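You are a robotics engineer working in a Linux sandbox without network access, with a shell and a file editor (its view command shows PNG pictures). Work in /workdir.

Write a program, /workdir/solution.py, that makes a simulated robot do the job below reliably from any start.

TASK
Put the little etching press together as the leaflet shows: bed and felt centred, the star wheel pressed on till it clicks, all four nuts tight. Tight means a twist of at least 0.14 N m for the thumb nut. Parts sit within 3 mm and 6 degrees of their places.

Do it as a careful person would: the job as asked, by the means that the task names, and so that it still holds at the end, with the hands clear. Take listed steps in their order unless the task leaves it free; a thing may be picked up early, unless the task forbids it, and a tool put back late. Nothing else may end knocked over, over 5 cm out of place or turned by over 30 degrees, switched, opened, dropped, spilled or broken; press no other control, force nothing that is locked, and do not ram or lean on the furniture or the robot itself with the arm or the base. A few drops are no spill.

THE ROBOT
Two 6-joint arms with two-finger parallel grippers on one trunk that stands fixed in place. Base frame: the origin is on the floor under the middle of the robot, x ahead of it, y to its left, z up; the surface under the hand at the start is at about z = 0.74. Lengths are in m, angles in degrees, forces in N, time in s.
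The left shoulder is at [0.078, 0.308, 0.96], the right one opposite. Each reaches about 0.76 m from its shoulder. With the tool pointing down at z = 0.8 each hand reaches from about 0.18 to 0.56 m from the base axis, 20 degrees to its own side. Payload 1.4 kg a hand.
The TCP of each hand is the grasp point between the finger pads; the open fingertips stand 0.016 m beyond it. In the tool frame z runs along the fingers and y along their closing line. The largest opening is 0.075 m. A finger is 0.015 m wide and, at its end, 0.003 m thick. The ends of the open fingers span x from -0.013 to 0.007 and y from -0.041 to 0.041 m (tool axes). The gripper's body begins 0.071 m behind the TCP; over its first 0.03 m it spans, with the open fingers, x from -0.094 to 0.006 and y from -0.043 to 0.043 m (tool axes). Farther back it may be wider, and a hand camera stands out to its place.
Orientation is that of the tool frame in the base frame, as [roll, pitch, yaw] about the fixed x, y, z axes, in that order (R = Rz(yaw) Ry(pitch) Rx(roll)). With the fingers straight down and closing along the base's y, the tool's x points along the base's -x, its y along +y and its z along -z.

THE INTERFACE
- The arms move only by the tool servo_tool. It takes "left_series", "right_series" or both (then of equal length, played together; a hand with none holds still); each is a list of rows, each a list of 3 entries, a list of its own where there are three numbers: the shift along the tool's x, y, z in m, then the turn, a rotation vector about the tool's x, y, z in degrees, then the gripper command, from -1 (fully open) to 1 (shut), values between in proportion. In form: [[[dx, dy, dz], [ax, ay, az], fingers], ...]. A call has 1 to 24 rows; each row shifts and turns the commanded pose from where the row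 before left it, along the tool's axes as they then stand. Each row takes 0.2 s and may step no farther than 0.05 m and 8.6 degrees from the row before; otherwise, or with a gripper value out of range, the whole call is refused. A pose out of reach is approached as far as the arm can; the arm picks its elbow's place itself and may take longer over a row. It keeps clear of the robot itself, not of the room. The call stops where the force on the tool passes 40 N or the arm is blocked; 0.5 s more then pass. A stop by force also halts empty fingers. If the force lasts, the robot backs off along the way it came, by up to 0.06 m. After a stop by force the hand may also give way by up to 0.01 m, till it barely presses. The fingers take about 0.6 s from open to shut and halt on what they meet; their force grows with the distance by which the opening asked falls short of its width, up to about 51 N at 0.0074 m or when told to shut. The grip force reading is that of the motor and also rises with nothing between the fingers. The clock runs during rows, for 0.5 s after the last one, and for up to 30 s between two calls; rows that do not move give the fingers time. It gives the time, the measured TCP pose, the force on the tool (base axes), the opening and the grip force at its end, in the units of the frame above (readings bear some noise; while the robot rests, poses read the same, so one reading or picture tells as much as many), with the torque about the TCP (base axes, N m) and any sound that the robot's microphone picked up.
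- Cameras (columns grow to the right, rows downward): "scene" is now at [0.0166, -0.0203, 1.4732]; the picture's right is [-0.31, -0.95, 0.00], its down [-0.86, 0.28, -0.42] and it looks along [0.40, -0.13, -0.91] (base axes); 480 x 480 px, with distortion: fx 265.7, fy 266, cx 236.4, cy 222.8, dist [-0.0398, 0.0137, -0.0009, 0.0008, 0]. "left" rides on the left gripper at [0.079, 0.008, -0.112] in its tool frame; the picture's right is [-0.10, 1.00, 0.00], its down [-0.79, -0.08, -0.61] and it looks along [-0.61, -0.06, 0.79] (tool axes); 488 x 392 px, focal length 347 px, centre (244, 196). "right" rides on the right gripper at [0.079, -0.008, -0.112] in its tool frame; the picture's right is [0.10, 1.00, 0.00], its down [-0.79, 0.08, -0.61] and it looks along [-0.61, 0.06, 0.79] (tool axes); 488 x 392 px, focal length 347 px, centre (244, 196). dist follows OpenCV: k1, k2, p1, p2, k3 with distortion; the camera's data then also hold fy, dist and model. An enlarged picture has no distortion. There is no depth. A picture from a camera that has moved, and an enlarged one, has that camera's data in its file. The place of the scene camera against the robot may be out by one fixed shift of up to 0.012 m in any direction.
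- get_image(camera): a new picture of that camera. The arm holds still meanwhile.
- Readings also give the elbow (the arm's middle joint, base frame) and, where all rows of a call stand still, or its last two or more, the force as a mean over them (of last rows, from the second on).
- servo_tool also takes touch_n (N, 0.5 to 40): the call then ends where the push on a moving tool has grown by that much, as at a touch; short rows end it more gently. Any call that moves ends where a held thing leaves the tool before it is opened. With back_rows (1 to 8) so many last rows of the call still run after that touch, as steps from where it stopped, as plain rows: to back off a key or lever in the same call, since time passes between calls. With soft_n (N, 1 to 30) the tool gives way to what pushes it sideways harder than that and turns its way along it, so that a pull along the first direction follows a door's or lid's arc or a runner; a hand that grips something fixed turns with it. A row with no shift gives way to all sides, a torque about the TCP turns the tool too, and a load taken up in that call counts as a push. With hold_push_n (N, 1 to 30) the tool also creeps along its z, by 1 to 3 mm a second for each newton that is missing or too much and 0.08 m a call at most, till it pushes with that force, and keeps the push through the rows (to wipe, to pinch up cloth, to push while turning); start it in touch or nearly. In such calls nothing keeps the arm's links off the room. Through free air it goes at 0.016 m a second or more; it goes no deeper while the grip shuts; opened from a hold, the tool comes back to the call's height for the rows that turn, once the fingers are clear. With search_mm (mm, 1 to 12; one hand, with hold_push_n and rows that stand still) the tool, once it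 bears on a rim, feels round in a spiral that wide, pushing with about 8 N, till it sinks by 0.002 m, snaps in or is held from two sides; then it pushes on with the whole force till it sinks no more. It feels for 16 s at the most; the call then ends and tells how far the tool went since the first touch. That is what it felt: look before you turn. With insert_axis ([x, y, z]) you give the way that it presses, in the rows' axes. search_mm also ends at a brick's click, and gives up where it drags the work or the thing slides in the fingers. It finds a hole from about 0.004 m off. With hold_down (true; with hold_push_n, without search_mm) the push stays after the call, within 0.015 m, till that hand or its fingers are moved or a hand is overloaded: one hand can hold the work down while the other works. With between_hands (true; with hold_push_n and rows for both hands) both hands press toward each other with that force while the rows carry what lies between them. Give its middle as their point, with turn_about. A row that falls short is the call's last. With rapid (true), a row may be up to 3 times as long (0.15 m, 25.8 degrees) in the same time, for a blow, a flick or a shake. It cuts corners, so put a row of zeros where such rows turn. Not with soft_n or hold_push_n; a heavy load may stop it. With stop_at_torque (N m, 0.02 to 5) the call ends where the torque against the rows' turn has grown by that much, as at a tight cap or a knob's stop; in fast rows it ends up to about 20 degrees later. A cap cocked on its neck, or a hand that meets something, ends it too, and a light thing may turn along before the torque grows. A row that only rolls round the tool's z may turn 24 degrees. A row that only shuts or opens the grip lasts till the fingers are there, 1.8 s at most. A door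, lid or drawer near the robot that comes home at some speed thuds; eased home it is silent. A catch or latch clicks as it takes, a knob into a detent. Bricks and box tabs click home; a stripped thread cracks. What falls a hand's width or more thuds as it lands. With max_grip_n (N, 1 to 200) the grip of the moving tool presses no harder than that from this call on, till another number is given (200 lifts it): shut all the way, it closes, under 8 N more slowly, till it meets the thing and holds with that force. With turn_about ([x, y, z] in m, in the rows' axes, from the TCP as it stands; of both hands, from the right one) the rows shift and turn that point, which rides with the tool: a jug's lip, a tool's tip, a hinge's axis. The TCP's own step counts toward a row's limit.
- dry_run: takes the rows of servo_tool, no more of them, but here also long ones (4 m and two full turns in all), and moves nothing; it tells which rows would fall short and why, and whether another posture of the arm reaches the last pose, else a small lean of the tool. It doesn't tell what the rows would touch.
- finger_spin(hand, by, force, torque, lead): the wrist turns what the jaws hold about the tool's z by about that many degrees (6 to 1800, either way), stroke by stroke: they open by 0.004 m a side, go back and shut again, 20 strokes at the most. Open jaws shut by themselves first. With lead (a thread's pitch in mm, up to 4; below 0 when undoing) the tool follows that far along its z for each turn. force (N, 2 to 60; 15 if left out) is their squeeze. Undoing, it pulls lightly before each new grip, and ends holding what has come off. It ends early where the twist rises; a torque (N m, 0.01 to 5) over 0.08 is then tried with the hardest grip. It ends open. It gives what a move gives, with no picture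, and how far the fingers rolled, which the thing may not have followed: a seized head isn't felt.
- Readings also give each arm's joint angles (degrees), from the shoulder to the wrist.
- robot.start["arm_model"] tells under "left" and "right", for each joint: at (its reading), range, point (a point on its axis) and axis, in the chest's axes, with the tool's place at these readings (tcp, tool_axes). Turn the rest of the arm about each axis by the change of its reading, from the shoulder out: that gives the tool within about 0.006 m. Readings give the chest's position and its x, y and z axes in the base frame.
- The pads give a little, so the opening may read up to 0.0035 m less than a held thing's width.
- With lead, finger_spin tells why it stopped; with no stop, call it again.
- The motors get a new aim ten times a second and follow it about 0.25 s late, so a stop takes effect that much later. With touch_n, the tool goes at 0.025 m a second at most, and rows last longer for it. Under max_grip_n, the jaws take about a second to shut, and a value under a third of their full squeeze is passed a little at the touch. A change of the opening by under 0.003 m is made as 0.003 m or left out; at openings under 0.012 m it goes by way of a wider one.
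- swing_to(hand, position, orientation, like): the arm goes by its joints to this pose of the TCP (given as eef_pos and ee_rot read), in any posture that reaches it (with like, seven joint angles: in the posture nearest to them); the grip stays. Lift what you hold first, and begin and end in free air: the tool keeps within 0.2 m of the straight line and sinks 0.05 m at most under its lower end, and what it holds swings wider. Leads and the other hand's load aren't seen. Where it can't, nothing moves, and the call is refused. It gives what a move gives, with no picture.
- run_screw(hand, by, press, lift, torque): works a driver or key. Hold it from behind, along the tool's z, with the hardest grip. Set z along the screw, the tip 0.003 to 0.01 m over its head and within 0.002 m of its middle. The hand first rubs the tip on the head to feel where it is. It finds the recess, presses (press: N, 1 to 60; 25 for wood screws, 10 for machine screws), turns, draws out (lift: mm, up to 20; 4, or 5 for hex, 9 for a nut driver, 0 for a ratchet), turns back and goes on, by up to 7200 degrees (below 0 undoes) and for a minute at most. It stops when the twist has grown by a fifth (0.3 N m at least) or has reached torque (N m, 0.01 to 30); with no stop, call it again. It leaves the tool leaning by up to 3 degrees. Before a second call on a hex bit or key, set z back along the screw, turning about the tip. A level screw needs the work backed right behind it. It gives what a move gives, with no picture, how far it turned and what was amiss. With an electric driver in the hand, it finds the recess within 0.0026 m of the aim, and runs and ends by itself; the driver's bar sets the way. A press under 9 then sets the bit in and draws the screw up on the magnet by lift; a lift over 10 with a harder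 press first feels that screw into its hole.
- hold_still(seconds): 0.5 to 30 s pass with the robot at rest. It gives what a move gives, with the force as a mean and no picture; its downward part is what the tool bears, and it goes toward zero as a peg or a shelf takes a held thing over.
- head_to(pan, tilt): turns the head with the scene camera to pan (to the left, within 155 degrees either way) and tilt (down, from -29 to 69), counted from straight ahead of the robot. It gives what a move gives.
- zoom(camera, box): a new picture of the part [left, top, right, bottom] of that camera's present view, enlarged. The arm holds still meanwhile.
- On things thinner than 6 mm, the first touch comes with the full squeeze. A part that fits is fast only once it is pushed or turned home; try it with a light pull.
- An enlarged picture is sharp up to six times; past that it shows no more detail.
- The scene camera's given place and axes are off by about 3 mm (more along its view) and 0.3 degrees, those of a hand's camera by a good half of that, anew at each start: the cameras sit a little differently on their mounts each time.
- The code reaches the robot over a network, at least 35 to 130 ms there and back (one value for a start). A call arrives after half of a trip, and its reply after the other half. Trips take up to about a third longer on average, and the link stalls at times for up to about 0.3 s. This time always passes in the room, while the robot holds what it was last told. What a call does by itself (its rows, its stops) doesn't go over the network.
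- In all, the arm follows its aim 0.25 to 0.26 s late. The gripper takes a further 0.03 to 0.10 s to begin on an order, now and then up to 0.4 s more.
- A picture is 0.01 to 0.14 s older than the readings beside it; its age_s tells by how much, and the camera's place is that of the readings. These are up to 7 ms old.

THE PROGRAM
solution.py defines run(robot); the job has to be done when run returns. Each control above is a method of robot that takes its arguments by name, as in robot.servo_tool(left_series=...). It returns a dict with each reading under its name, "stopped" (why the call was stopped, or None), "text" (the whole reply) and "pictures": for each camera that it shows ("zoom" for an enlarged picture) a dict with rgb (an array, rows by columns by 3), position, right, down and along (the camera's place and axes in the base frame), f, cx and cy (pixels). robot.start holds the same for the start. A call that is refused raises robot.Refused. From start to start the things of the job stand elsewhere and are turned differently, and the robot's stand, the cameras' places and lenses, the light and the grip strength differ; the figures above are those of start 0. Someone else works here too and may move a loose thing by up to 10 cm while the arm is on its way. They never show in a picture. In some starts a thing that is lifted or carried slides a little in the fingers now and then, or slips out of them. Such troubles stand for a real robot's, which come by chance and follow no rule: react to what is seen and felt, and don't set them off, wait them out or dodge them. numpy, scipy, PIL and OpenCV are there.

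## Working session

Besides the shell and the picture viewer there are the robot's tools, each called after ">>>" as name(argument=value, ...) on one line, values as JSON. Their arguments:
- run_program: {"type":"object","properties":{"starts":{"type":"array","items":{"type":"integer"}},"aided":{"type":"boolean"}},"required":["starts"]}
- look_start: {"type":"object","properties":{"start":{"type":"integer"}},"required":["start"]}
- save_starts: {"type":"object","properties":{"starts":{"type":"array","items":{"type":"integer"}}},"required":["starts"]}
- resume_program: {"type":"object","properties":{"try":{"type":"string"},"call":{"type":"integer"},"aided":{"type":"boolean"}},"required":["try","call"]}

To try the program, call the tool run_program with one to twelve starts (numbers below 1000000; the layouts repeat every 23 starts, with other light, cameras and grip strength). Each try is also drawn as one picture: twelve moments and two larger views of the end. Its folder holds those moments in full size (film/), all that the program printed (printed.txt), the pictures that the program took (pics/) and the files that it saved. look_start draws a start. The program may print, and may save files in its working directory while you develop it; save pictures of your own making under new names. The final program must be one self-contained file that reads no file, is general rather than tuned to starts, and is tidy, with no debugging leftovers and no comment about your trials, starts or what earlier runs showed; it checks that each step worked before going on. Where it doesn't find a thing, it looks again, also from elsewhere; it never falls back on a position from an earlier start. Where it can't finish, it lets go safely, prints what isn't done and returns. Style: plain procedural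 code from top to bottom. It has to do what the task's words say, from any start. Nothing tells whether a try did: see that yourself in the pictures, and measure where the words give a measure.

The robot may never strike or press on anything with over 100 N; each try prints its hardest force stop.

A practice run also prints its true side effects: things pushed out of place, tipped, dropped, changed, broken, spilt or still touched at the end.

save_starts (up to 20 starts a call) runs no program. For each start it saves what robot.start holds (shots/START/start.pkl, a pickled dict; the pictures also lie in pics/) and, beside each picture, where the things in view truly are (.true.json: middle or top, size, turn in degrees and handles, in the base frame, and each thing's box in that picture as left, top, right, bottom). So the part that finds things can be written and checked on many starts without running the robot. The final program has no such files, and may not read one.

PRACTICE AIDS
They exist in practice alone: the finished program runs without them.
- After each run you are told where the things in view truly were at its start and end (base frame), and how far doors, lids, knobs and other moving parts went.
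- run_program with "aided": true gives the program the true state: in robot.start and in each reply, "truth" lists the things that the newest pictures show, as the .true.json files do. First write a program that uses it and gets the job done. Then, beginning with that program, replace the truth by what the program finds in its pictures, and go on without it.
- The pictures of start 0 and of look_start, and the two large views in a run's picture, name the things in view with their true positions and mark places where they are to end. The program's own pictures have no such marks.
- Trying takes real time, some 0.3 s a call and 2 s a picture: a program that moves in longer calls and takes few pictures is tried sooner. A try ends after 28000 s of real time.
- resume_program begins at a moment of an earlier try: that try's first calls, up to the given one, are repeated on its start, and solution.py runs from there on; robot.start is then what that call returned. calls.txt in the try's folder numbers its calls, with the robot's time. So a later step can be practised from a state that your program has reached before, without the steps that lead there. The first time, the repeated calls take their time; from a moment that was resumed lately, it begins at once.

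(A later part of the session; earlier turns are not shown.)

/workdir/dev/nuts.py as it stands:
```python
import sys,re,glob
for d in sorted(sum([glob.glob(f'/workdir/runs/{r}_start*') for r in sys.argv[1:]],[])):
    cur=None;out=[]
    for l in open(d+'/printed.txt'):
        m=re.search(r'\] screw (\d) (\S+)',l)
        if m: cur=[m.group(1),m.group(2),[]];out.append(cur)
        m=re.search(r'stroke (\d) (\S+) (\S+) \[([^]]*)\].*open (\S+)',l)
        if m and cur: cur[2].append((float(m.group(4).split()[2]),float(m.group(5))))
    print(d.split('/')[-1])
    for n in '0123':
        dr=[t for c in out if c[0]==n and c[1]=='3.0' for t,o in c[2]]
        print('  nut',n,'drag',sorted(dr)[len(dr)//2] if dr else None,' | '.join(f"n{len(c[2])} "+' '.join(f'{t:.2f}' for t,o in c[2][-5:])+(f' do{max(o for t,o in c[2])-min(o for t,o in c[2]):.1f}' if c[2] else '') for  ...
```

>>> run_program(starts=[41,45,50,51,54,63])

```text
start 41: the program ran to its end; ended at 4430 s after 2485 calls; force stops 1, the hardest at 40 N; side effects: none; picture: runs/049_start41/film.png
truly, at the start (base frame, m): press base middle [0.543, 0.081, 0.817], turned -179.0 degrees; side cheek middle [0.655, 0.37, 0.805], turned -90.0 degrees; pressure block middle [0.504, 0.417, 0.763], turned -28.0 degrees; bridge bar middle [0.575, 0.37, 0.762], turned -90.0 degrees; guide roller middle [0.5, 0.28, 0.756], turned -90.0 degrees; side cheek middle [0.655, 0.26, 0.805], turned -90.0 degrees; pressure block middle [0.495, 0.34, 0.763], turned -90.0 degrees; bridge bar middle [0.575, 0.26, 0.762], turned -90.0 degrees; guide roller middle [0.5, 0.228, 0.756], turned -90.0 degrees; long drive roller middle [0.467, -0.131, 0.764], turned -91.0 degrees; black top roller middle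 [0.477, -0.193, 0.764], turned -91.0 degrees; press bed middle [0.649, -0.215, 0.762], turned -91.0 degrees; press felt middle [0.566, -0.243, 0.759], turned -91.0 degrees; star wheel middle [0.455, -0.28, 0.765], turned -46.0 degrees; thumb nut middle [0.392, 0.37, 0.756], turned -166.0 degrees; thumb nut middle [0.537, 0.329, 0.756], turned -64.0 degrees
truly, at the end (base frame, m): press base middle [0.447, 0.079, 0.817], turned -3.0 degrees; side cheek middle [0.446, 0.041, 0.812], turned 177.0 degrees; pressure block middle [0.446, 0.04, 0.862], turned -3.0 degrees; bridge bar middle [0.446, 0.041, 0.881], turned 178.0 degrees; guide roller middle [0.369, 0.082, 0.806], turned 177.0 degrees; side cheek middle [0.449, 0.117, 0.812], turned 178.0 degrees; pressure block middle [0.45, 0.117, 0.862], turned 178.0 degrees; bridge bar middle [0.449, 0.117, 0.881], turned -1.0 degrees; guide roller middle [0.525, 0.076, 0.806], turned 177.0 degrees; long drive roller middle [0.447, 0.068, 0.798], turned -3.0 degrees; black top roller middle [0.447, 0.078, 0.842], turned -3.0 degrees; press bed middle [0.446, 0.079, 0.818], turned -179.0 degrees; press felt middle [0.446, 0.078, 0.825], turned -1.0 degrees; star wheel middle [0.444, 0.006, 0.798], turned 177.0 degrees; thumb nut middle [0.477, 0.116, 0.895], turned -148.0 degrees; thumb nut middle [0.417, 0.042, 0.895], turned -78.0 degrees
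80 t4416]    see scene base True 0.75 n570 s1.5 [-3.7 -1.1  5.3 -0.   0.  -0.5] 
[2480 t4416]    see scene cheek True 0.79 n187 s1.2 [ 4.2  0.6 -7.8 -0.1 -0.1 -0.1] 
[2480 t4416]    see scene cheek True 0.78 n138 s2.0 [ 5.1  1.7 -9.2  0.1 -0.   0.4] 
[2480 t4416]    see scene bridge True 0.83 n109 s1.3 [-4.9 -0.7  8.2  0.3  0.1  0.1] 
[2480 t4416]    see scene bridge True 0.78 n130 s0.7 [-0.3 -0.2  0.3  0.   0.   0.2] 
[2480 t4416]    see scene felt True 0.86 n161 s0.4 [ 0.9  0.2 -2.1 -0.1 -0.1 -0.1] 
[2480 t4416]    see scene drive False 0.65 n13 s1.3 [  5.5   1.1 -10.6   0.   -0.   -0.1] 
[2480 t4416]    see scene bed True 0.80 n268 s1.2 [ 1.5  0.5 -2.5  0.1 -0.3 -0. ] 
[2480 t4416] measure True bed miss [ 1.5  0.1 -0.1 -0.2  0.7 -3.1] in hand  
[2481 t4422]   TEXT servo_tool stops so far: 1, the hardest at 40 N
[2482 t4423]   TEXT servo_tool stops so far: 1, the hardest at 40 N
[2482 t4423] go_to_see True left bed 
[2483 t4423]    see left base True 0.74 n512 s2.9 [-1.8  2.  -0.4  0.4  0.   0.1] 
[2483 t4423]    see left cheek True 0.82 n64 s1.4 [-0.2 -0.9 -0.8  0.1 -0.1 -0. ] 
[2483 t4423]    see left cheek True 0.79 n256 s1.7 [-0.2 -0.4 -0.4  0.1 -0.1  0.1] 
[2483 t4423]    see left bridge True 0.84 n91 s1.3 [ 0.2 -1.7 -1.7 -0.1 -0.1 -0.1] 
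[2483 t4423]    see left bridge True 0.83 n155 s1.4 [ 0.1 -1.  -1.  -0.1 -0.1 -0. ] 
[2483 t4423]    see left felt True 0.85 n115 s1.5 [ 0.4 -0.2 -0.4  0.   0.2  0.3] 
[2483 t4423]    see left drive False 0.58 n32 s4.1 [-1.1  4.6  5.9 -0.1  0.   0.2] 
[2483 t4423]    see left bed True 0.85 n210 s1.3 [ 0.3 -0.6 -0.7 -0.   0.1  0.3] 
[2483 t4423] measure True bed miss [ 1.3  0.1 -0.  -0.3  0.6 -3.3] in hand  
[2484 t4429]   TEXT servo_tool stops so far: 1, the hardest at 40 N
[2485 t4430]   TEXT servo_tool stops so far: 1, the hardest at 40 N
[2485 t4430] centre [[-1.3, -0.1, 0.0], [-1.3, -0.5, 0.0]]
[2485 t4430] checkpoint trouble?
The press is put together.
[2485 t4430] checkpoint end
[2485 t4430] END [('cheek', [-0.6, 0.6, -0.1]), ('cheek', [-0.8, -0.7, -0.1]), ('bed', [1.3, 0.1, -0.0]), ('bridge', [-0.4, 0.0, 0.4]), ('bridge', [-0.1, -0.4, 0.2]), ('felt', [0.0, 0.5, 0.0]), ('guide', [-0.0, -0.6, 0.0]), ('guide', [0.0, -2.0, 0.0]), ('drive', [-0.8, 1.5, -0.3]), ('top', [-0.1, 1.3, 0.0]), ('wheel', [-0.3, 0.4, -0.8]), ('block', [-1.0, 0.7, -0.1]), ('block', [-1.0, -0.2, -0.0]), ('nut', [0.7, -0.5, -1.8]), ('nut', [1.1, 0.2, -2.3]), ('nut', [0.7, -0.1, -2.1]), ('nut', [0.7, 0.3, -1.5])]
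[2485 t4430] cpu 469 rss 475

start 45: the program ran to its end; ended at 2973 s after 1507 calls; force stops 0; side effects: none; picture: runs/049_start45/film.png
truly, at the start (base frame, m): press base middle [0.403, -0.158, 0.817], turned 6.0 degrees; side cheek middle [0.605, 0.22, 0.805], turned -90.0 degrees; pressure block middle [0.477, 0.274, 0.763], turned -168.0 degrees; bridge bar middle [0.521, 0.236, 0.76], turned -91.0 degrees; guide roller middle [0.45, 0.13, 0.756], turned -90.0 degrees; side cheek middle [0.605, 0.11, 0.805], turned -90.0 degrees; pressure block middle [0.445, 0.19, 0.763], turned -90.0 degrees; bridge bar middle [0.525, 0.11, 0.762], turned -90.0 degrees; guide roller middle [0.45, 0.078, 0.756], turned -90.0 degrees; long drive roller middle [0.418, -0.286, 0.764], turned -90.0 degrees; black top roller middle [0.43, -0.348, 0.764], turned -90.0 degrees; press bed middle [0.602, -0.365, 0.762], turned -90.0 degrees; press felt middle [0.52, -0.395, 0.759], turned -90.0 degrees; star wheel middle [0.396, -0.462, 0.765], turned 174.0 degrees; thumb nut middle [0.421, 0.267, 0.756], turned 32.0 degrees; thumb nut middle [0.368, 0.194, 0.756], turned -90.0 degrees
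truly, at the end (base frame, m): press base middle [0.401, -0.028, 0.817], turned -1.0 degrees; side cheek middle [0.402, 0.01, 0.812], turned 179.0 degrees; pressure block middle [0.401, -0.067, 0.862], turned 179.0 degrees; bridge bar middle [0.401, 0.01, 0.883], turned -1.0 degrees; guide roller middle [0.324, -0.027, 0.806], turned 179.0 degrees; side cheek middle [0.401, -0.067, 0.812], turned 179.0 degrees; pressure block middle [0.402, 0.011, 0.862], turned -1.0 degrees; bridge bar middle [0.4, -0.066, 0.881], turned 0.0 degrees; guide roller middle [0.48, -0.028, 0.806], turned -1.0 degrees; long drive roller middle [0.402, -0.039, 0.798], turned 0.0 degrees; black top roller middle [0.402, -0.028, 0.842], turned -1.0 degrees; press bed middle [0.401, -0.029, 0.818], turned -1.0 degrees; press felt middle [0.4, -0.03, 0.825], turned 179.0 degrees; star wheel middle [0.401, -0.101, 0.798], turned 0.0 degrees; thumb nut middle [0.373, -0.066, 0.895], turned 88.0 degrees; thumb nut middle [0.374, 0.01, 0.895], turned 117.0 degrees
[-0.4 -0.6 -0.5 -0.3  0.1 -0.2] F [1.  0.1 1.3]
[1496 t2946] stroke 3 - 7 [0.04 0.07 0.31] [0.5 0.5 0.4] open 22.5 [-0.2  0.4 -0.3  0.   0.1  1.9] h 1.63
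[1499 t2949]    slide right miss [-1.6 -1.   4.2 -0.1  0.2  0.1] F [ 0.7  0.1 -1.6]
[1499 t2949] checkpoint screw
[1502 t2957]    see scene base True 0.74 n500 s2.8 [-2.1  0.5  3.4  0.3 -0.1  0.1] 
[1502 t2957]    see scene cheek True 0.69 n174 s1.1 [-2.3 -0.2  3.8 -0.   0.1  0.1] 
[1502 t2957]    see scene cheek True 0.79 n115 s0.9 [-2.9  0.2  5.7  0.   0.  -0.1] 
[1502 t2957]    see scene bridge True 0.78 n108 s1.4 [-2.5  0.1  4.9  0.1  0.2 -0.1] 
[1502 t2957]    see scene bridge True 0.81 n103 s1.8 [-1.4 -0.3  1.6  0.4  0.   0.2] 
[1502 t2957]    see scene felt True 0.81 n215 s1.7 [-1.7 -0.1 -0.3 -0.1 -0.5  0.8] 
[1502 t2957]    see scene drive True 0.78 n39 s0.9 [ 0.8 -0.3 -1.8 -0.  -0.  -0.1] 
[1502 t2957]    see scene bed True 0.79 n277 s4.3 [  9.   -0.3 -14.6   0.3  -1.3  -0.2] 
[1502 t2957] measure True bed miss [ 1.5  1.9 -0.2  0.2  1.8  0.1] in hand  
[1504 t2965] go_to_see True right bed 
[1505 t2965]    see right base True 0.70 n595 s0.7 [ 0.2 -0.7  0.3 -0.   0.   0. ] 
[1505 t2965]    see right cheek True 0.71 n39 s1.4 [-0.1 -1.2  1.5 -0.1 -0.  -0. ] 
[1505 t2965]    see right cheek True 0.73 n216 s1.7 [ 0.   0.1 -0.1 -0.1  0.1 -0.2] 
[1505 t2965]    see right bridge True 0.79 n149 s2.3 [ 0.3  0.8 -0.4  0.2 -0.   0.1] 
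[1505 t2965]    see right bridge True 0.84 n89 s1.8 [ 0.2  3.1 -2.5  0.   0.  -0. ] 
[1505 t2965]    see right felt True 0.86 n133 s3.2 [ 0.6  0.2 -0.  -0.4  0.9 -0.6] 
[1505 t2965]    see right drive True 0.59 n37 s0.9 [ 0.   0.1  0.1 -0.  -0.  -0.1] 
[1505 t2965]    see right bed True 0.80 n221 s3.4 [ 0.8  0.8 -0.5  0.2  0.9 -0.6] 
[1505 t2965] measure True bed miss [ 0.8  1.6 -0.2  0.2  0.9  0.6] in hand  
[1507 t2973] centre [[-0.8, -1.6, 0.0], [-0.6, -1.9, 0.0]]
[1507 t2973] checkpoint trouble?
The press is put together.
[1507 t2973] checkpoint end
[1507 t2973] END [('cheek', [-0.6, -0.8, 0.0]), ('cheek', [-0.8, 0.4, 0.0]), ('bed', [0.8, 1.6, -0.2]), ('bridge', [0.6, -0.0, 0.6]), ('bridge', [0.4, -0.6, -0.9]), ('felt', [-0.3, 1.9, 0.0]), ('guide', [0.0, -0.6, 0.0]), ('guide', [-0.0, 0.1, 0.0]), ('drive', [-0.8, -1.7, 1.3]), ('top', [0.1, 0.3, 0.0]), ('wheel', [-0.3, 0.1, 0.7]), ('block', [-0.2, 0.4, -0.1]), ('block', [-0.4, -0.2, 0.1]), ('nut', [0.4, 1.2, -2.1]), ('nut', [0.1, 0.2, -1.8]), ('nut', [0.1, 0.9, -1.6]), ('nut', [-0.0, 0.7, -0.1])]
[1507 t2973] cpu 297 rss 565

start 50: the program ran to its end; ended at 3183 s after 1736 calls; force stops 1, the hardest at 42 N; side effects: none; picture: runs/049_start50/film.png
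truly, at the start (base frame, m): press base middle [0.581, 0.061, 0.817], turned -132.0 degrees; side cheek middle [0.655, 0.37, 0.805], turned -90.0 degrees; pressure block middle [0.519, 0.424, 0.763], turned 149.0 degrees; bridge bar middle [0.575, 0.37, 0.762], turned -90.0 degrees; guide roller middle [0.5, 0.28, 0.756], turned -90.0 degrees; side cheek middle [0.655, 0.26, 0.805], turned -90.0 degrees; pressure block middle [0.459, 0.378, 0.763], turned 106.0 degrees; bridge bar middle [0.575, 0.26, 0.762], turned -90.0 degrees; guide roller middle [0.5, 0.228, 0.756], turned -90.0 degrees; long drive roller middle [0.471, -0.123, 0.764], turned -92.0 degrees; black top roller middle [0.481, -0.185, 0.764], turned -92.0 degrees; press bed middle [0.652, -0.207, 0.762], turned -92.0 degrees; press felt middle [0.569, -0.235, 0.759], turned -92.0 degrees; star wheel middle [0.439, -0.288, 0.765], turned -73.0 degrees; thumb nut middle [0.427, 0.426, 0.756], turned -31.0 degrees; thumb nut middle [0.418, 0.344, 0.756], turned -90.0 degrees
truly, at the end (base frame, m): press base middle [0.446, 0.06, 0.817], turned -105.0 degrees; side cheek middle [0.484, 0.05, 0.812], turned -105.0 degrees; pressure block middle [0.409, 0.07, 0.862], turned 75.0 degrees; bridge bar middle [0.409, 0.069, 0.881], turned 75.0 degrees; guide roller middle [0.467, 0.134, 0.806], turned -105.0 degrees; side cheek middle [0.409, 0.07, 0.812], turned -105.0 degrees; pressure block middle [0.484, 0.05, 0.862], turned 75.0 degrees; bridge bar middle [0.482, 0.051, 0.881], turned -105.0 degrees; guide roller middle [0.427, -0.016, 0.806], turned -105.0 degrees; long drive roller middle [0.436, 0.062, 0.798], turned -105.0 degrees; black top roller middle [0.448, 0.059, 0.843], turned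 -105.0 degrees; press bed middle [0.448, 0.058, 0.818], turned -105.0 degrees; press felt middle [0.446, 0.056, 0.825], turned 75.0 degrees; star wheel middle [0.376, 0.078, 0.798], turned 75.0 degrees; thumb nut middle [0.417, 0.097, 0.895], turned 45.0 degrees; thumb nut middle [0.49, 0.077, 0.895], turned 0.0 degrees
0.72 n674 s3.2 [-1.1  0.   1.4  0.1  0.  -0.4] 
[1731 t3168]    see scene cheek True 0.81 n112 s0.9 [ 0.7 -0.1 -0.7  0.   0.1 -0.1] 
[1731 t3168]    see scene cheek True 0.78 n234 s1.8 [ 0.3  0.4 -0.3 -0.1  0.1 -0.2] 
[1731 t3168]    see scene bridge True 0.83 n132 s1.9 [ 2.7  0.3 -3.3 -0.1 -0.3 -0. ] 
[1731 t3168]    see scene bridge True 0.82 n131 s1.6 [ 1.4 -0.4 -1.6  0.1 -0.3 -0.1] 
[1731 t3168]    see scene felt True 0.86 n155 s1.6 [ 0.2 -3.2  0.  -0.3 -0.4 -0.3] 
[1731 t3168]    see scene drive False 0.69 n24 s1.4 [  9.    1.7 -14.6   0.    0.1  -0. ] 
[1731 t3168]    see scene bed True 0.82 n251 s1.1 [ 1.1  0.1 -1.3  0.1  0.3  0.1] 
[1731 t3168] measure True bed miss [-1.  -2.8  1.1  0.1 -0.6 -0.3] in hand  
[1732 t3175]   TEXT servo_tool stops so far: 1, the hardest at 42 N
[1733 t3176]   TEXT servo_tool stops so far: 1, the hardest at 42 N
[1733 t3176] go_to_see True left bed 
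[1734 t3176]    see left base True 0.74 n402 s3.2 [-0.   1.   0.1  0.4  0.2 -0.1] 
[1734 t3176]    see left cheek True 0.83 n94 s2.7 [ 1.  -0.4 -0.3 -0.   0.1 -0. ] 
[1734 t3176]    see left cheek True 0.81 n229 s2.4 [ 0.5 -0.3 -0.5 -0.1  0.2  0. ] 
[1734 t3176]    see left bridge True 0.84 n164 s1.9 [ 1.  -1.1 -0.1 -2.4  1.7 -1.3] 
[1734 t3176]    see left bridge True 0.84 n98 s2.6 [-1.2  0.7  1.8 -0.4  0.1  0.3] 
[1734 t3176]    see left felt True 0.84 n178 s1.5 [ 0.6 -0.2 -0.2 -0.2  0.1  0.1] 
[1734 t3176]    see left drive False 0.73 n23 s0.4 [ 0.2 -0.  -0.3  0.   0.   0. ] 
[1734 t3176]    see left bed True 0.83 n209 s2.7 [-0.1 -0.3  0.5 -0.4  0.2 -0.1] 
[1734 t3176] measure True bed miss [-1.3 -3.   1.   0.2 -0.3 -0.2] in hand  
[1735 t3182]   TEXT servo_tool stops so far: 1, the hardest at 42 N
[1736 t3183]   TEXT servo_tool stops so far: 1, the hardest at 42 N
[1736 t3183] centre [[1.3, 3.0, 0.0], [3.0, 0.9, 0.0]]
[1736 t3183] checkpoint trouble?
Not done: the bed is not in the middle; the felt is not in the middle
[1736 t3183] checkpoint end
[1736 t3183] END [('cheek', [-0.0, -0.8, -0.2]), ('cheek', [0.4, 0.8, -0.3]), ('bed', [-1.3, -3.0, 1.0]), ('bridge', [0.1, 0.3, 0.5]), ('bridge', [1.1, 0.5, 0.9]), ('felt', [-1.7, -0.9, 0.3]), ('guide', [-0.0, 0.5, 0.0]), ('guide', [0.0, 0.2, 0.0]), ('drive', [-0.0, -2.2, 0.2]), ('top', [-0.1, 1.4, 0.0]), ('wheel', [0.8, 0.3, -0.1]), ('block', [0.4, 0.3, -0.6]), ('block', [0.5, 0.3, 0.1]), ('nut', [-0.3, 1.0, -1.3]), ('nut', [-0.2, 0.8, -1.2]), ('nut', [-0.5, 0.7, -1.5]), ('nut', [-0.7, 1.1, -1.9])]
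[1736 t3183] cpu 292 rss 436

start 51: the program ran to its end; ended at 2531 s after 1297 calls; force stops 0; side effects: none; picture: runs/049_start51/film.png
truly, at the start (base frame, m): press base middle [0.474, -0.121, 0.817], turned 30.0 degrees; side cheek middle [0.555, 0.22, 0.805], turned -90.0 degrees; pressure block middle [0.395, 0.25, 0.763], turned -90.0 degrees; bridge bar middle [0.475, 0.22, 0.762], turned -90.0 degrees; guide roller middle [0.4, 0.13, 0.756], turned -90.0 degrees; side cheek middle [0.555, 0.11, 0.805], turned -90.0 degrees; pressure block middle [0.282, 0.232, 0.754], turned -176.0 degrees; bridge bar middle [0.475, 0.11, 0.762], turned -90.0 degrees; guide roller middle [0.4, 0.078, 0.756], turned -90.0 degrees; long drive roller middle [0.365, -0.275, 0.764], turned -90.0 degrees; black top roller middle [0.377, -0.337, 0.764], turned -90.0 degrees; press bed middle [0.549, -0.354, 0.762], turned -90.0 degrees; press felt middle [0.467, -0.385, 0.759], turned -90.0 degrees; star wheel middle [0.357, -0.425, 0.765], turned -45.0 degrees; thumb nut middle [0.411, 0.168, 0.756], turned -72.0 degrees; thumb nut middle [0.345, 0.204, 0.756], turned 159.0 degrees
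truly, at the end (base frame, m): press base middle [0.356, -0.061, 0.817], turned 17.0 degrees; side cheek middle [0.346, -0.024, 0.812], turned -163.0 degrees; pressure block middle [0.345, -0.024, 0.862], turned 17.0 degrees; bridge bar middle [0.367, -0.098, 0.881], turned 17.0 degrees; guide roller middle [0.431, -0.039, 0.806], turned -163.0 degrees; side cheek middle [0.368, -0.097, 0.812], turned -163.0 degrees; pressure block middle [0.368, -0.098, 0.862], turned 17.0 degrees; bridge bar middle [0.345, -0.024, 0.881], turned 16.0 degrees; guide roller middle [0.282, -0.084, 0.806], turned -163.0 degrees; long drive roller middle [0.36, -0.071, 0.798], turned 17.0 degrees; black top roller middle [0.358, -0.062, 0.842], turned 17.0 degrees; press bed middle [0.358, -0.062, 0.818], turned -165.0 degrees; press felt middle [0.355, -0.062, 0.825], turned 16.0 degrees; star wheel middle [0.378, -0.131, 0.798], turned -163.0 degrees; thumb nut middle [0.319, -0.032, 0.895], turned -13.0 degrees; thumb nut middle [0.394, -0.089, 0.895], turned 114.0 degrees
2 0.  1.2]
[1287 t2507]    slide right miss [-0.5  0.3 -1.1  0.2  0.2  0. ] F [0.1 0.4 1. ]
[1288 t2509] stroke 3 - 7 [0.06 0.01 0.45] [ 0.1 -0.5  0.9] open 22.7 [ 0.2  0.  -1.5 -0.3  0.4  3.2] h 1.75
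[1291 t2512]    slide right miss [-1.7 -1.7  1.5 -0.3  0.3  0.1] F [ 0.  -0.8 -1.1]
[1291 t2512] checkpoint screw
[1294 t2519]    see scene base True 0.68 n613 s5.7 [ 4.5  0.8 -8.1  0.4  0.3  0.1] 
[1294 t2519]    see scene cheek True 0.81 n93 s1.0 [ 2.5 -0.7 -5.3 -0.  -0.  -0.1] 
[1294 t2519]    see scene cheek True 0.77 n219 s2.0 [ 0.4  0.4 -1.8  0.   0.1 -0.1] 
[1294 t2519]    see scene bridge True 0.74 n111 s0.9 [-0.6  0.2  1.5  0.   0.1 -0.1] 
[1294 t2519]    see scene bridge True 0.82 n112 s0.9 [-2.1  0.4  4.   0.1  0.1  0.1] 
[1294 t2519]    see scene felt True 0.86 n129 s0.2 [-0.  -0.  -0.6  0.   0.  -0. ] 
[1294 t2519]    see scene drive False 0.00 n0  
[1294 t2519]    see scene bed True 0.73 n222 s1.0 [ 1.7 -0.3 -3.   0.2 -0.1  0.2] 
[1294 t2519] measure True bed miss [-0.4  1.1  0.5 -0.2  0.6  1.7] in hand  
[1295 t2525] go_to_see True right bed 
[1296 t2525]    see right base True 0.72 n485 s2.9 [-1.2 -2.6 -1.  -0.2  0.1 -0.2] 
[1296 t2525]    see right cheek True 0.80 n362 s3.1 [ 0.7  0.3 -0.7 -0.  -0.3 -0. ] 
[1296 t2525]    see right cheek True 0.83 n72 s1.1 [-0.1  1.5 -1.1 -0.  -0.  -0. ] 
[1296 t2525]    see right bridge True 0.85 n80 s1.4 [-0.1  2.7 -1.1  0.1 -0.3  0. ] 
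[1296 t2525]    see right bridge True 0.83 n141 s2.3 [-0.3  0.8 -0.5 -0.   0.2 -0.1] 
[1296 t2525]    see right felt True 0.85 n139 s1.4 [ 0.4  0.4 -0.4  0.2  0.2 -0.2] 
[1296 t2525]    see right drive False 0.52 n21 s1.4 [ 0.2  0.5 -0.1 -0.1 -0.   0.1] 
[1296 t2525]    see right bed True 0.81 n220 s2.8 [-0.2  0.9 -0.4 -0.4  0.1 -0.4] 
[1296 t2525] measure True bed miss [-0.4  1.   0.6 -0.1  0.5  1.9] in hand  
[1297 t2531] centre [[0.4, -1.0, 0.0], [-1.6, -0.8, 0.0]]
[1297 t2531] checkpoint trouble?
The press is put together.
[1297 t2531] checkpoint end
[1297 t2531] END [('cheek', [0.2, 0.2, -0.1]), ('cheek', [-0.1, -0.6, -0.1]), ('bed', [-0.4, 1.0, 0.6]), ('bridge', [0.6, -0.6, 0.9]), ('bridge', [0.6, 0.4, 0.7]), ('felt', [1.9, 0.8, 0.6]), ('guide', [-0.0, -0.0, 0.0]), ('guide', [0.0, 0.3, 0.0]), ('drive', [0.2, -0.8, 1.1]), ('top', [0.0, 1.1, 0.0]), ('wheel', [0.1, 0.1, 0.1]), ('block', [0.5, 0.2, 0.2]), ('block', [0.4, 0.2, -0.1]), ('nut', [0.3, 0.3, -1.5]), ('nut', [-0.1, 0.1, -1.7]), ('nut', [0.1, -0.0, -1.3]), ('nut', [-0.2, -0.1, -1.7])]
[1297 t2531] cpu 259 rss 701

start 54: the program ran to its end; ended at 3598 s after 1863 calls; force stops 0; side effects: none; picture: runs/049_start54/film.png
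truly, at the start (base frame, m): press base middle [0.531, -0.079, 0.817], turned -10.0 degrees; side cheek middle [0.655, 0.27, 0.805], turned -90.0 degrees; pressure block middle [0.528, 0.291, 0.763], turned 86.0 degrees; bridge bar middle [0.575, 0.27, 0.762], turned -90.0 degrees; guide roller middle [0.5, 0.18, 0.756], turned -90.0 degrees; side cheek middle [0.655, 0.16, 0.805], turned -90.0 degrees; pressure block middle [0.414, 0.256, 0.763], turned -27.0 degrees; bridge bar middle [0.575, 0.16, 0.762], turned -90.0 degrees; guide roller middle [0.5, 0.128, 0.756], turned -90.0 degrees; long drive roller middle [0.451, -0.228, 0.764], turned -89.0 degrees; black top roller middle [0.464, -0.289, 0.764], turned -89.0 degrees; press bed middle [0.636, -0.303, 0.762], turned -89.0 degrees; press felt middle [0.555, -0.335, 0.759], turned -89.0 degrees; star wheel middle [0.446, -0.377, 0.765], turned -44.0 degrees; thumb nut middle [0.436, 0.33, 0.756], turned -161.0 degrees; thumb nut middle [0.4, 0.169, 0.756], turned -70.0 degrees
truly, at the end (base frame, m): press base middle [0.453, 0.006, 0.817], turned 15.0 degrees; side cheek middle [0.443, 0.043, 0.812], turned -165.0 degrees; pressure block middle [0.464, -0.031, 0.862], turned -165.0 degrees; bridge bar middle [0.442, 0.042, 0.881], turned 15.0 degrees; guide roller middle [0.378, -0.014, 0.806], turned -165.0 degrees; side cheek middle [0.463, -0.031, 0.812], turned -165.0 degrees; pressure block middle [0.443, 0.043, 0.862], turned 15.0 degrees; bridge bar middle [0.463, -0.031, 0.881], turned 16.0 degrees; guide roller middle [0.528, 0.026, 0.806], turned -165.0 degrees; long drive roller middle [0.456, -0.003, 0.798], turned 15.0 degrees; black top roller middle [0.453, 0.005, 0.842], turned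 15.0 degrees; press bed middle [0.453, 0.007, 0.818], turned -164.0 degrees; press felt middle [0.452, 0.005, 0.825], turned -164.0 degrees; star wheel middle [0.473, -0.064, 0.798], turned -165.0 degrees; thumb nut middle [0.415, 0.035, 0.895], turned -100.0 degrees; thumb nut middle [0.49, -0.023, 0.895], turned -35.0 degrees
 [ 0.1 -0.1 -0.6 -0.1 -0.  -0. ] F [-2.1 -0.6 -0.2]
[1852 t3569] stroke 3 - 7 [ 0.01 -0.05  0.36] [-3.5 -4.1  0.2] open 22.6 [ 1.1  1.   0.1 -0.1 -0.5  2.1] h 1.95
[1855 t3572]    slide right miss [-2.4 -1.9  2.3 -0.2  0.3  0.1] F [ 0.5  0.1 -1.9]
[1855 t3572] checkpoint screw
[1858 t3582]    see scene base True 0.73 n566 s1.4 [-3.1  0.   4.1  0.   0.1 -0. ] 
[1858 t3582]    see scene cheek True 0.80 n172 s0.6 [ 1.   0.2 -1.7 -0.  -0.  -0.1] 
[1858 t3582]    see scene cheek True 0.77 n104 s1.1 [ 5.8 -0.3 -9.6 -0.1 -0.   0. ] 
[1858 t3582]    see scene bridge True 0.73 n99 s1.2 [-5.  -0.7  7.8 -0.2  0.1 -0.1] 
[1858 t3582]    see scene bridge True 0.60 n171 s1.6 [-12.7   0.2  18.4   0.    0.3   0.1] 
[1858 t3582]    see scene felt True 0.73 n192 s1.8 [ 1.4  0.1 -2.7  0.1 -0.5 -0.2] 
[1858 t3582]    see scene drive False 0.75 n12 s0.6 [ 5.7  0.2 -9.2 -0.  -0.  -0. ] 
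[1858 t3582]    see scene bed True 0.82 n184 s1.6 [ 0.6  0.7 -0.8 -0.  -0.3  0.2] 
[1858 t3582] measure True bed miss [-0.  -0.9  1.1  0.6  0.2 -0.1] in hand  
[1860 t3590] go_to_see True left bed 
[1861 t3590]    see left base True 0.76 n561 s1.6 [-0.6 -0.5 -0.8  0.  -0.  -0.2] 
[1861 t3590]    see left cheek True 0.79 n230 s1.3 [ 0.1 -0.6 -1.2 -0.1  0.   0.1] 
[1861 t3590]    see left cheek True 0.54 n54 s0.4 [ 0.1 -0.1 -0.2 -0.   0.   0. ] 
[1861 t3590]    see left bridge True 0.79 n159 s2.0 [ 0.5 -0.9 -1.2 -0.  -0.3 -0.3] 
[1861 t3590]    see left bridge False 0.29 n90 s1.0 [ 0.3 -0.6 -1.   0.2  0.  -0. ] 
[1861 t3590]    see left felt True 0.80 n149 s1.7 [ 0.7 -0.4 -0.2  0.1  0.2  0.2] 
[1861 t3590]    see left drive True 0.75 n50 s1.7 [ 0.8 -1.4 -2.1  0.   0.  -0.1] 
[1861 t3590]    see left bed True 0.84 n237 s1.3 [ 0.1 -0.4 -0.   0.1  0.1  0.1] 
[1861 t3590] measure True bed miss [-0.2 -0.6  1.   0.4  0.2 -0.2] in hand  
[1863 t3598] centre [[0.2, 0.6, 0.0], [-0.8, -0.9, 0.0]]
[1863 t3598] checkpoint trouble?
The press is put together.
[1863 t3598] checkpoint end
[1863 t3598] END [('cheek', [-0.9, -0.6, 0.0]), ('cheek', [-0.9, 0.7, -0.1]), ('bed', [-0.2, -0.6, 1.0]), ('bridge', [0.8, 0.3, 0.9]), ('bridge', [4.6, -2.1, -8.0]), ('felt', [1.0, 0.9, 0.7]), ('guide', [0.0, 0.3, 0.0]), ('guide', [-0.0, -0.4, 0.0]), ('drive', [-0.3, -1.7, -0.5]), ('top', [-0.0, 2.0, 0.0]), ('wheel', [0.1, 0.0, 0.6]), ('block', [0.1, 1.1, 1.1]), ('block', [0.0, 0.4, 0.3]), ('nut', [1.0, 0.2, -2.0]), ('nut', [0.6, -0.4, -1.2]), ('nut', [-0.6, -0.1, -0.3]), ('nut', [1.0, -0.1, -1.8])]
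[1863 t3598] cpu 400 rss 726

start 63: the program ran to its end; ended at 2801 s after 1485 calls; force stops 0; side effects: none; picture: runs/049_start63/film.png
truly, at the start (base frame, m): press base middle [0.485, -0.163, 0.817], turned 0.0 degrees; side cheek middle [0.605, 0.22, 0.805], turned -90.0 degrees; pressure block middle [0.48, 0.245, 0.763], turned -10.0 degrees; bridge bar middle [0.525, 0.22, 0.762], turned -90.0 degrees; guide roller middle [0.45, 0.13, 0.756], turned -90.0 degrees; side cheek middle [0.605, 0.11, 0.805], turned -90.0 degrees; pressure block middle [0.411, 0.235, 0.763], turned 22.0 degrees; bridge bar middle [0.525, 0.11, 0.762], turned -90.0 degrees; guide roller middle [0.45, 0.078, 0.756], turned -90.0 degrees; long drive roller middle [0.418, -0.286, 0.764], turned -90.0 degrees; black top roller middle [0.43, -0.348, 0.764], turned -90.0 degrees; press bed middle [0.602, -0.365, 0.762], turned -90.0 degrees; press felt middle [0.52, -0.395, 0.759], turned -90.0 degrees; star wheel middle [0.387, -0.454, 0.765], turned 66.0 degrees; thumb nut middle [0.44, 0.169, 0.756], turned -168.0 degrees; thumb nut middle [0.388, 0.179, 0.756], turned 71.0 degrees
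truly, at the end (base frame, m): press base middle [0.406, -0.018, 0.817], turned 0.0 degrees; side cheek middle [0.406, 0.021, 0.812], turned -180.0 degrees; pressure block middle [0.406, 0.02, 0.862], turned 0.0 degrees; bridge bar middle [0.405, -0.057, 0.881], turned 0.0 degrees; guide roller middle [0.484, -0.017, 0.806], turned 0.0 degrees; side cheek middle [0.407, -0.057, 0.812], turned -180.0 degrees; pressure block middle [0.406, -0.057, 0.862], turned 0.0 degrees; bridge bar middle [0.405, 0.02, 0.881], turned 0.0 degrees; guide roller middle [0.328, -0.018, 0.806], turned -180.0 degrees; long drive roller middle [0.407, -0.028, 0.798], turned 1.0 degrees; black top roller middle [0.407, -0.019, 0.842], turned 0.0 degrees; press bed middle [0.405, -0.018, 0.818], turned -1.0 degrees; press felt middle [0.406, -0.02, 0.825], turned 0.0 degrees; star wheel middle [0.407, -0.091, 0.798], turned 1.0 degrees; thumb nut middle [0.434, -0.056, 0.895], turned 105.0 degrees; thumb nut middle [0.433, 0.02, 0.895], turned 151.0 degrees
0.9  1.3 -0.2  0.1 -0.1] F [ 0.9  0.6 -2.4]
[1474 t2775] stroke 3 - 7 [-0.01  0.03  0.35] [2.6 0.6 0.3] open 22.4 [-0.2  0.5  2.   0.3 -0.3  2.6] h 1.27
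[1477 t2778]    slide right miss [-1.8 -1.5  1.6 -0.3  0.5 -0.1] F [ 0.2 -0.2 -1.6]
[1477 t2778] checkpoint screw
[1480 t2786]    see scene base True 0.76 n488 s2.8 [-2.4  0.6  4.3  0.3 -0.1 -0. ] 
[1480 t2786]    see scene cheek True 0.75 n131 s1.5 [-1.1  0.3  1.6 -0.   0.1 -0.2] 
[1480 t2786]    see scene cheek True 0.79 n127 s1.6 [-3.5 -0.2  5.8 -0.2 -0.   0.1] 
[1480 t2786]    see scene bridge True 0.63 n157 s1.7 [-11.5  -0.6  19.4   0.1   0.1   0. ] 
[1480 t2786]    see scene bridge True 0.80 n100 s1.4 [ 2.2 -0.7 -3.5 -0.2  0.  -0.2] 
[1480 t2786]    see scene felt True 0.82 n212 s0.7 [-0.5 -0.1  0.1  0.1 -0.2 -0. ] 
[1480 t2786]    see scene drive True 0.67 n33 s1.2 [-6.8  0.5 12.1  0.1  0.  -0.1] 
[1480 t2786]    see scene bed True 0.80 n236 s0.9 [ 0.4 -0.3  0.1  0.  -0.1 -0.1] 
[1480 t2786] measure True bed miss [ 1.1 -0.5  1.1  0.1  0.1  1.4] in hand  
[1482 t2793] go_to_see True right bed 
[1483 t2793]    see right base True 0.71 n421 s2.2 [ 0.4 -1.7 -0.1 -0.1  0.  -0.2] 
[1483 t2793]    see right cheek True 0.75 n219 s1.5 [ 0.  -0.2 -0.1  0.   0.1  0.1] 
[1483 t2793]    see right cheek True 0.85 n78 s1.1 [ 0.2  0.8 -1.2  0.  -0.1 -0.1] 
[1483 t2793]    see right bridge True 0.85 n91 s1.6 [ 0.5  1.5 -2.  -0.  -0.1  0.1] 
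[1483 t2793]    see right bridge True 0.81 n155 s0.9 [ 0.2  0.2 -0.4  0.1 -0.  -0. ] 
[1483 t2793]    see right felt True 0.85 n166 s1.4 [ 0.5 -0.1  0.2 -0.2 -0.  -0.2] 
[1483 t2793]    see right drive True 0.70 n30 s0.9 [ 0.1 -0.2  0.3  0.  -0.   0.1] 
[1483 t2793]    see right bed True 0.77 n252 s1.6 [-0.1 -0.   0.6 -0.3 -0.  -0.2] 
[1483 t2793] measure True bed miss [ 1.  -0.6  1.1  0.3  0.1  1.5] in hand  
[1485 t2801] centre [[-1.0, 0.6, 0.0], [-0.2, -2.0, 0.0]]
[1485 t2801] checkpoint trouble?
The press is put together.
[1485 t2801] checkpoint end
[1485 t2801] END [('cheek', [-0.7, 0.7, 0.0]), ('cheek', [-1.0, -0.7, 0.2]), ('bed', [1.0, -0.6, 1.1]), ('bridge', [0.2, 0.2, 0.6]), ('bridge', [0.5, 0.3, 1.4]), ('felt', [-0.8, 2.0, 0.7]), ('guide', [-0.0, -0.2, 0.0]), ('guide', [0.0, -0.8, 0.0]), ('drive', [-0.1, -2.6, -0.5]), ('top', [0.1, -0.5, 0.0]), ('wheel', [-0.1, 0.1, -0.0]), ('block', [0.5, -0.3, -0.2]), ('block', [-0.1, 0.2, 0.4]), ('nut', [0.1, -0.2, -1.0]), ('nut', [-0.1, 0.1, -2.2]), ('nut', [-0.3, 0.7, -1.4]), ('nut', [0.1, 0.4, -1.2])]
[1485 t2801] cpu 283 rss 575
```

```bash
cd /workdir; for k in 41 45 50 51 54 63; do echo == $k; grep -h "TROUBLE\|EXCEPTION\|passed its limit" runs/049_start$k/printed.txt | cut -c1-170; done; echo; grep -h "centre \[\|push \|release 0 \[('felt\|release 0 \[('bed\|checkpoint \(top\|block\|bridge\)\|screw [0-3]" runs/049_start50/printed.txt | cut -c1-170
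```

```text
== 41
[50 t128] TROUBLE the nut slipped out of the left hand ['slide', 'slide', 'servo', 'lose_load']
[174 t406]   STOP servo_tool stopped in row 1 (left hand): the force on the tool passed its limit at 40 N (the readings are from after the stop)
[607 t1085] TROUBLE no headway with the wheel ['attempt', 'attempt', 'f', 'mount']
[796 t1394] TROUBLE no headway with the wheel ['attempt', 'attempt', 'f', 'mount']
[830 t1453] TROUBLE the wheel slipped out of the right hand ['put_down', 'travel', 'servo', 'lose_load']
[1033 t1777] TROUBLE no headway with the wheel ['attempt', 'attempt', 'f', 'mount']
[1088 t1872] TROUBLE the wheel slipped out of the right hand ['put_down', 'travel', 'servo', 'lose_load']
== 45
[373 t690] TROUBLE no free way for the right arm ['g', 'draw_nearer', 'travel', 'route']
[438 t806] TROUBLE the felt slipped out of the right hand ['insert', 'travel', 'servo', 'lose_load']
[489 t905] TROUBLE the fingers do not get to the bed ['f', 'centre_sideways', 'carry_out', 'reach_beside']
== 50
[372 t685] TROUBLE the felt slipped out of the right hand ['slide', 'slide', 'servo', 'lose_load']
[1435 t2676] TROUBLE the fingers do not get round a nut ['f', 'screw', 'screw', 'reach_nut']
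[1539 t2887]   STOP servo_tool stopped in row 8 (right hand): the force on the tool passed its limit at 42 N (the readings are from after the stop)
[1539 t2887] TROUBLE the right hand has met something ['carry_out', 'reach_beside', 'g', 'arrive']
== 51
== 54
[1251 t2336] TROUBLE no way to turn a nut ['f', 'screw', 'screw', 'stroke_for']
[1253 t2352] TROUBLE no way to turn a nut ['f', 'screw', 'screw', 'stroke_for']
[1253 t2352] TROUBLE no way to turn a nut ['f', 'screw', 'screw', 'stroke_for']
[1253 t2352] TROUBLE no way to turn a nut ['f', 'screw', 'screw', 'stroke_for']
[1253 t2352] TROUBLE no way to turn a nut ['f', 'screw', 'screw', 'stroke_for']
[1253 t2352] TROUBLE no way to turn a nut ['f', 'screw', 'screw', 'stroke_for']
== 63
[863 t1455] TROUBLE the fingers do not get round a nut ['f', 'screw', 'screw', 'reach_nut']

[439 t799] release 0 [('bed', array([-1.1, -0.8,  0. , -0. ,  0. , -0.1]))] 
[472 t858] release 0 [('felt', array([-2.6,  0.7,  0. ,  0. , -0. ,  0.2]))] 
[478 t880] centre [[0.8, 1.4, 0.0], [3.5, -0.4, 0.0]]
[489 t903] push felt [70.  0.  0.] [-2.7 -0.  -0. ] left 2.3 reach 0.2 [-0.2  0.5  1.2  0.2 -0.   0.2]
[493 t907] push reach 0.2 left 2.2 [-0.8  0.   0.8  0.3  0.3  0.3] [-0.33 -0.05 -0.19]
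[497 t911] push reach 2.2 left 3.1 [-2.2 -5.2  1.1  0.1  0.7  0.1] [2.06 1.29 1.95]
[501 t915] push reach 4.2 left 4.2 [-2.3 -5.3  1.1 -0.   0.8  0.3] [1.18 1.03 1.6 ]
[505 t920] push reach 6.2 left 3.1 [-0.2  1.3  1.1  0.2  0.8  0.4] [-0.75 -0.6   0.07]
[509 t925] push reach 8.2 left 2.4 [-1.   3.1 -0.7  0.2  1.   0.6] [-1.16 -0.93  0.3 ]
[518 t951] centre [[-4.6, 1.0, 0.0], [-1.8, -1.6, 0.0]]
[529 t970] push felt [70.  0.  0.] [-2.8 -0.  -0. ] left 2.5 reach 1.5 [ 1.   1.3  0.2 -0.1  0.   0. ]
[533 t974] push reach 1.5 left 2.4 [ 0.6  1.1  0.1 -0.   0.3  0.1] [-1.76 -1.17 -0.79]
[537 t978] push reach 3.5 left 1.9 [0.8 1.7 0.1 0.1 0.4 0.1] [-1.63 -1.26 -0.75]
[541 t982] push reach 5.4 left 1.9 [1.2 2.1 0.5 0.3 0.5 0.2] [-0.44 -0.17 -0.5 ]
[545 t987] push reach 7.2 left 0.9 [1.6 5.  0.1 0.4 0.6 0.3] [-1.72 -1.   -0.97]
[549 t992] push reach 8.1 left 1.0 [1.3 4.9 0.  0.5 0.7 0.4] [-0.58 -0.24 -0.24]
[553 t997] push reach 9.2 left 1.0 [ 1.2  4.9 -0.   0.6  0.7  0.4] [-0.23 -0.09 -0.03]
[557 t1002] push reach 10.2 left 1.8 [0.7 2.  0.3 0.6 0.8 0.4] [-1.46 -0.83 -0.59]
[566 t1029] centre [[-4.6, 0.9, 0.0], [-2.5, -1.7, 0.0]]
[577 t1048] push felt [70.  0.  0.] [-2.1 -0.  -0. ] left 2.2 reach -0.3 [-0.6  0.1 -3.6  0.1  0.4 -0.1]
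[581 t1052] push reach -0.3 left 2.2 [-0.4  0.3 -3.7  0.3  0.5 -0.1] [-0.9  -0.5  -0.74]
[585 t1056] push reach 1.7 left 2.0 [-0.5  0.3 -3.9  0.3  0.5  0. ] [-0.61 -0.24 -0.02]
[589 t1060] push reach 3.7 left 2.0 [-0.5  0.3 -4.   0.4  0.7  0.1] [-0.05  0.02  0.06]
[593 t1064] push reach 5.6 left 2.0 [-0.6  0.3 -4.   0.5  0.7  0.1] [-0.21  0.05 -0.07]
[597 t1069] push reach 7.6 left 1.7 [ 0.1  0.9 -3.5  0.6  0.6  0.1] [-0.38 -0.54 -0.32]
[606 t1094] centre [[-4.5, 1.1, 0.0], [-2.4, -1.6, 0.0]]
[643 t1150] checkpoint top
[696 t1243] checkpoint block
[727 t1290] checkpoint block
[759 t1340] checkpoint bridge
[790 t1393] checkpoint bridge
[948 t1659] screw 0 3.0
[1021 t1815] screw 1 3.0
[1076 t1958] screw 2 3.0
[1136 t2101] screw 3 3.0
[1201 t2268] centre [[-4.8, 2.4, 0.0], [-2.7, -0.3, 0.0]]
[1212 t2287] push bed [-54.  28.   0.] [-0.  -3.9 -0. ] left 3.7 reach 2.7 [-1.6 -0.3 -0.5 -0.1  0.   0.1]
[1216 t2291] push reach 2.7 left 3.6 [-2.9  0.1 -1.4 -0.1 -0.   0.1] [-4.09  0.84  0.09]
[1220 t2295] push reach 4.7 left 2.9 [-3.1  0.4 -0.8 -0.2 -0.2  0.6] [-1.01  0.14  0.23]
[1224 t2300] push reach 6.7 left 0.7 [-3.3  1.3  0.8 -0.2 -0.5  1.7] [-0.77  0.09 -0.19]
[1228 t2304] push reach 7.4 left -0.8 [-6.1  2.1 -0.  -0.1 -0.3  2.4] [-0.83  0.08  0.05]
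[1237 t2329] centre [[-4.2, 0.4, 0.0], [-2.2, -2.2, 0.0]]
[1250 t2351] push felt [-54. -27.  -0.] [0.  3.6 0. ] left 3.2 reach 0.6 [-0.2 -0.3  0.3 -0.1 -0.   0.4]
[1254 t2354] push reach 0.6 left 3.3 [-0.5 -0.2 -0.1 -0.1 -0.   0.4] [ 0.46 -0.14 -0.17]
[1258 t2358] push reach 2.6 left 3.2 [-0.8  0.  -0.6 -0.1  0.1  0. ] [-1.02  0.29 -0.02]
[1262 t2363] push reach 4.6 left 2.9 [ 1.2  0.3 -1.2 -0.1 -0.2 -1. ] [-1.67  0.38  0.12]
[1266 t2367] push reach 6.6 left 2.9 [ 1.4  0.4 -0.6  0.1 -0.3 -0.6] [0.13 0.23 1.09]
[1270 t2372] push reach 8.6 left 2.4 [ 4.   0.6 -1.   0.  -0.3 -1.8] [-0.6   0.21  0.3 ]
[1279 t2398] centre [[-4.0, 2.9, 0.0], [-1.9, 0.7, 0.0]]
[1290 t2415] push bed [-100.    0.    0.] [4. 0. 0.] left 4.8 reach 3.0 [-1.9 -0.3 -0.4 -0.   0.  -0.3]
[1294 t2420] push reach 3.0 left 3.5 [-1.3 -2.5  0.4 -0.1 -0.6 -0.3] [-1.41  0.62  0.14]
[1298 t2424] push reach 5.0 left 2.3 [-1.  -4.2  1.  -0.2 -1.  -0.2] [ 1.07 -0.27 -0.24]
[1302 t2428] push reach 7.0 left 1.6 [-1.1 -5.4  1.3 -0.1 -1.3 -0.2] [0.37 0.02 0.  ]
[1306 t2433] push reach 8.6 left 0.8 [-1.8 -6.3  1.   0.  -1.4 -0.2] [-0.18  0.15  0.  ]
[1310 t2438] push reach 9.4 left 0.7 [-1.6 -6.5  0.8  0.1 -1.6 -0.1] [-0.53  0.31 -0.09]
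[1314 t2443] push reach 10.1 left -0.0 [-0.7 -7.4  1.4  0.1 -1.8  0. ] [-0.06  0.09  0.15]
[1323 t2467] centre [[1.4, 3.7, 0.0], [3.8, 1.6, 0.0]]
[1323 t2467] screw 0 1.7
[1383 t2580] screw 1 1.7
[1426 t2662] screw 2 1.7
[1438 t2686] screw 2 1.7
[1484 t2774] screw 3 1.7
[1528 t2862] centre [[1.3, 3.5, 0.0], [3.1, 1.3, 0.0]]
[1539 t2887] screw 0 0.4
[1563 t2934] screw 1 0.4
[1580 t2960] screw 2 0.4
[1602 t2995] screw 3 0.4
[1616 t3016] screw 0 None
[1632 t3037] screw 1 None
[1647 t3057] screw 2 None
[1660 t3073] screw 3 None
[1674 t3091] screw 0 None
[1687 t3108] screw 1 None
[1699 t3123] screw 2 None
[1714 t3142] screw 3 None
[1736 t3183] centre [[1.3, 3.0, 0.0], [3.0, 0.9, 0.0]]
```

```bash
cd /workdir; python3 dev/nuts.py 049 | cut -c1-200
```

```text
049_start41
  nut 0 drag 0.05 n2 0.08 0.30 do0.1 | n2 0.10 0.29 do0.1
  nut 1 drag 0.05 n4 0.16 0.25 0.26 0.31 do0.3 | n3 0.14 0.14 0.33 do0.3
  nut 2 drag 0.04 n5 0.23 0.15 0.07 0.25 0.29 do0.6 | n1 0.27 do0.0
  nut 3 drag 0.06 n1 0.39 do0.0 | n1 0.36 do0.0
049_start45
  nut 0 drag 0.07 n6 0.26 0.19 0.09 0.31 0.34 do0.4 | n2 0.25 0.37 do0.2
  nut 1 drag 0.05 n3 0.24 0.28 0.33 do0.0 | n3 0.13 0.22 0.35 do0.4
  nut 2 drag 0.06 n3 0.13 0.08 0.27 do0.4 | n3 0.17 0.07 0.29 do0.4
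  nut 3 drag 0.05 n3 0.21 0.28 0.31 do0.0 | n1 0.31 do0.0
049_start50
  nut 0 drag 0.05 n4 0.16 0.22 0.27 0.35 do0.0 | n1 0.47 do0.0
  nut 1 drag 0.06 n4 0.26 0.20 0.16 0.33 do0.6 | n1 0.32 do0.0
  nut 2 drag 0.06 n2 0.19 0.28 do0.0 | n3 0.20 0.21 0.44 do0.6
  nut 3 drag 0.07 n3 0.17 0.22 0.35 do0.3 | n3 0.17 0.20 0.34 do0.6
049_start51
  nut 0 drag 0.04 n3 0.22 0.30 0.36 do0.0 | n3 0.25 0.09 0.31 do0.6
  nut 1 drag 0.06 n2 0.19 0.37 do0.0 | n2 0.18 0.38 do0.0
  nut 2 drag 0.04 n5 0.23 0.19 0.19 0.29 0.33 do0.6 | n1 0.39 do0.0
  nut 3 drag 0.05 n5 0.19 0.12 0.22 0.29 0.35 do0.6 | n1 0.45 do0.0
049_start54
  nut 0 drag 0.06 n2 0.16 0.30 do0.4 | n2 0.12 0.36 do0.0
  nut 1 drag 0.07 n2 0.31 0.31 do0.0 | n1 0.35 do0.0
  nut 2 drag 0.04 n2 0.25 0.28 do0.0 | n1 0.34 do0.0
  nut 3 drag None n5 0.15 0.09 0.19 0.30 0.28 do0.8 | n1 0.36 do0.0
049_start63
  nut 0 drag 0.06 n4 0.21 0.25 0.30 0.28 do0.4 | n3 0.18 0.18 0.38 do0.4
  nut 1 drag 0.05 n2 0.30 0.31 do0.4 | n1 0.34 do0.0
  nut 2 drag 0.05 n3 0.14 0.22 0.36 do0.4 | n3 0.13 0.15 0.37 do0.4
  nut 3 drag 0.05 n5 0.06 0.20 0.24 0.25 0.34 do0.4 | n1 0.35 do0.0
```

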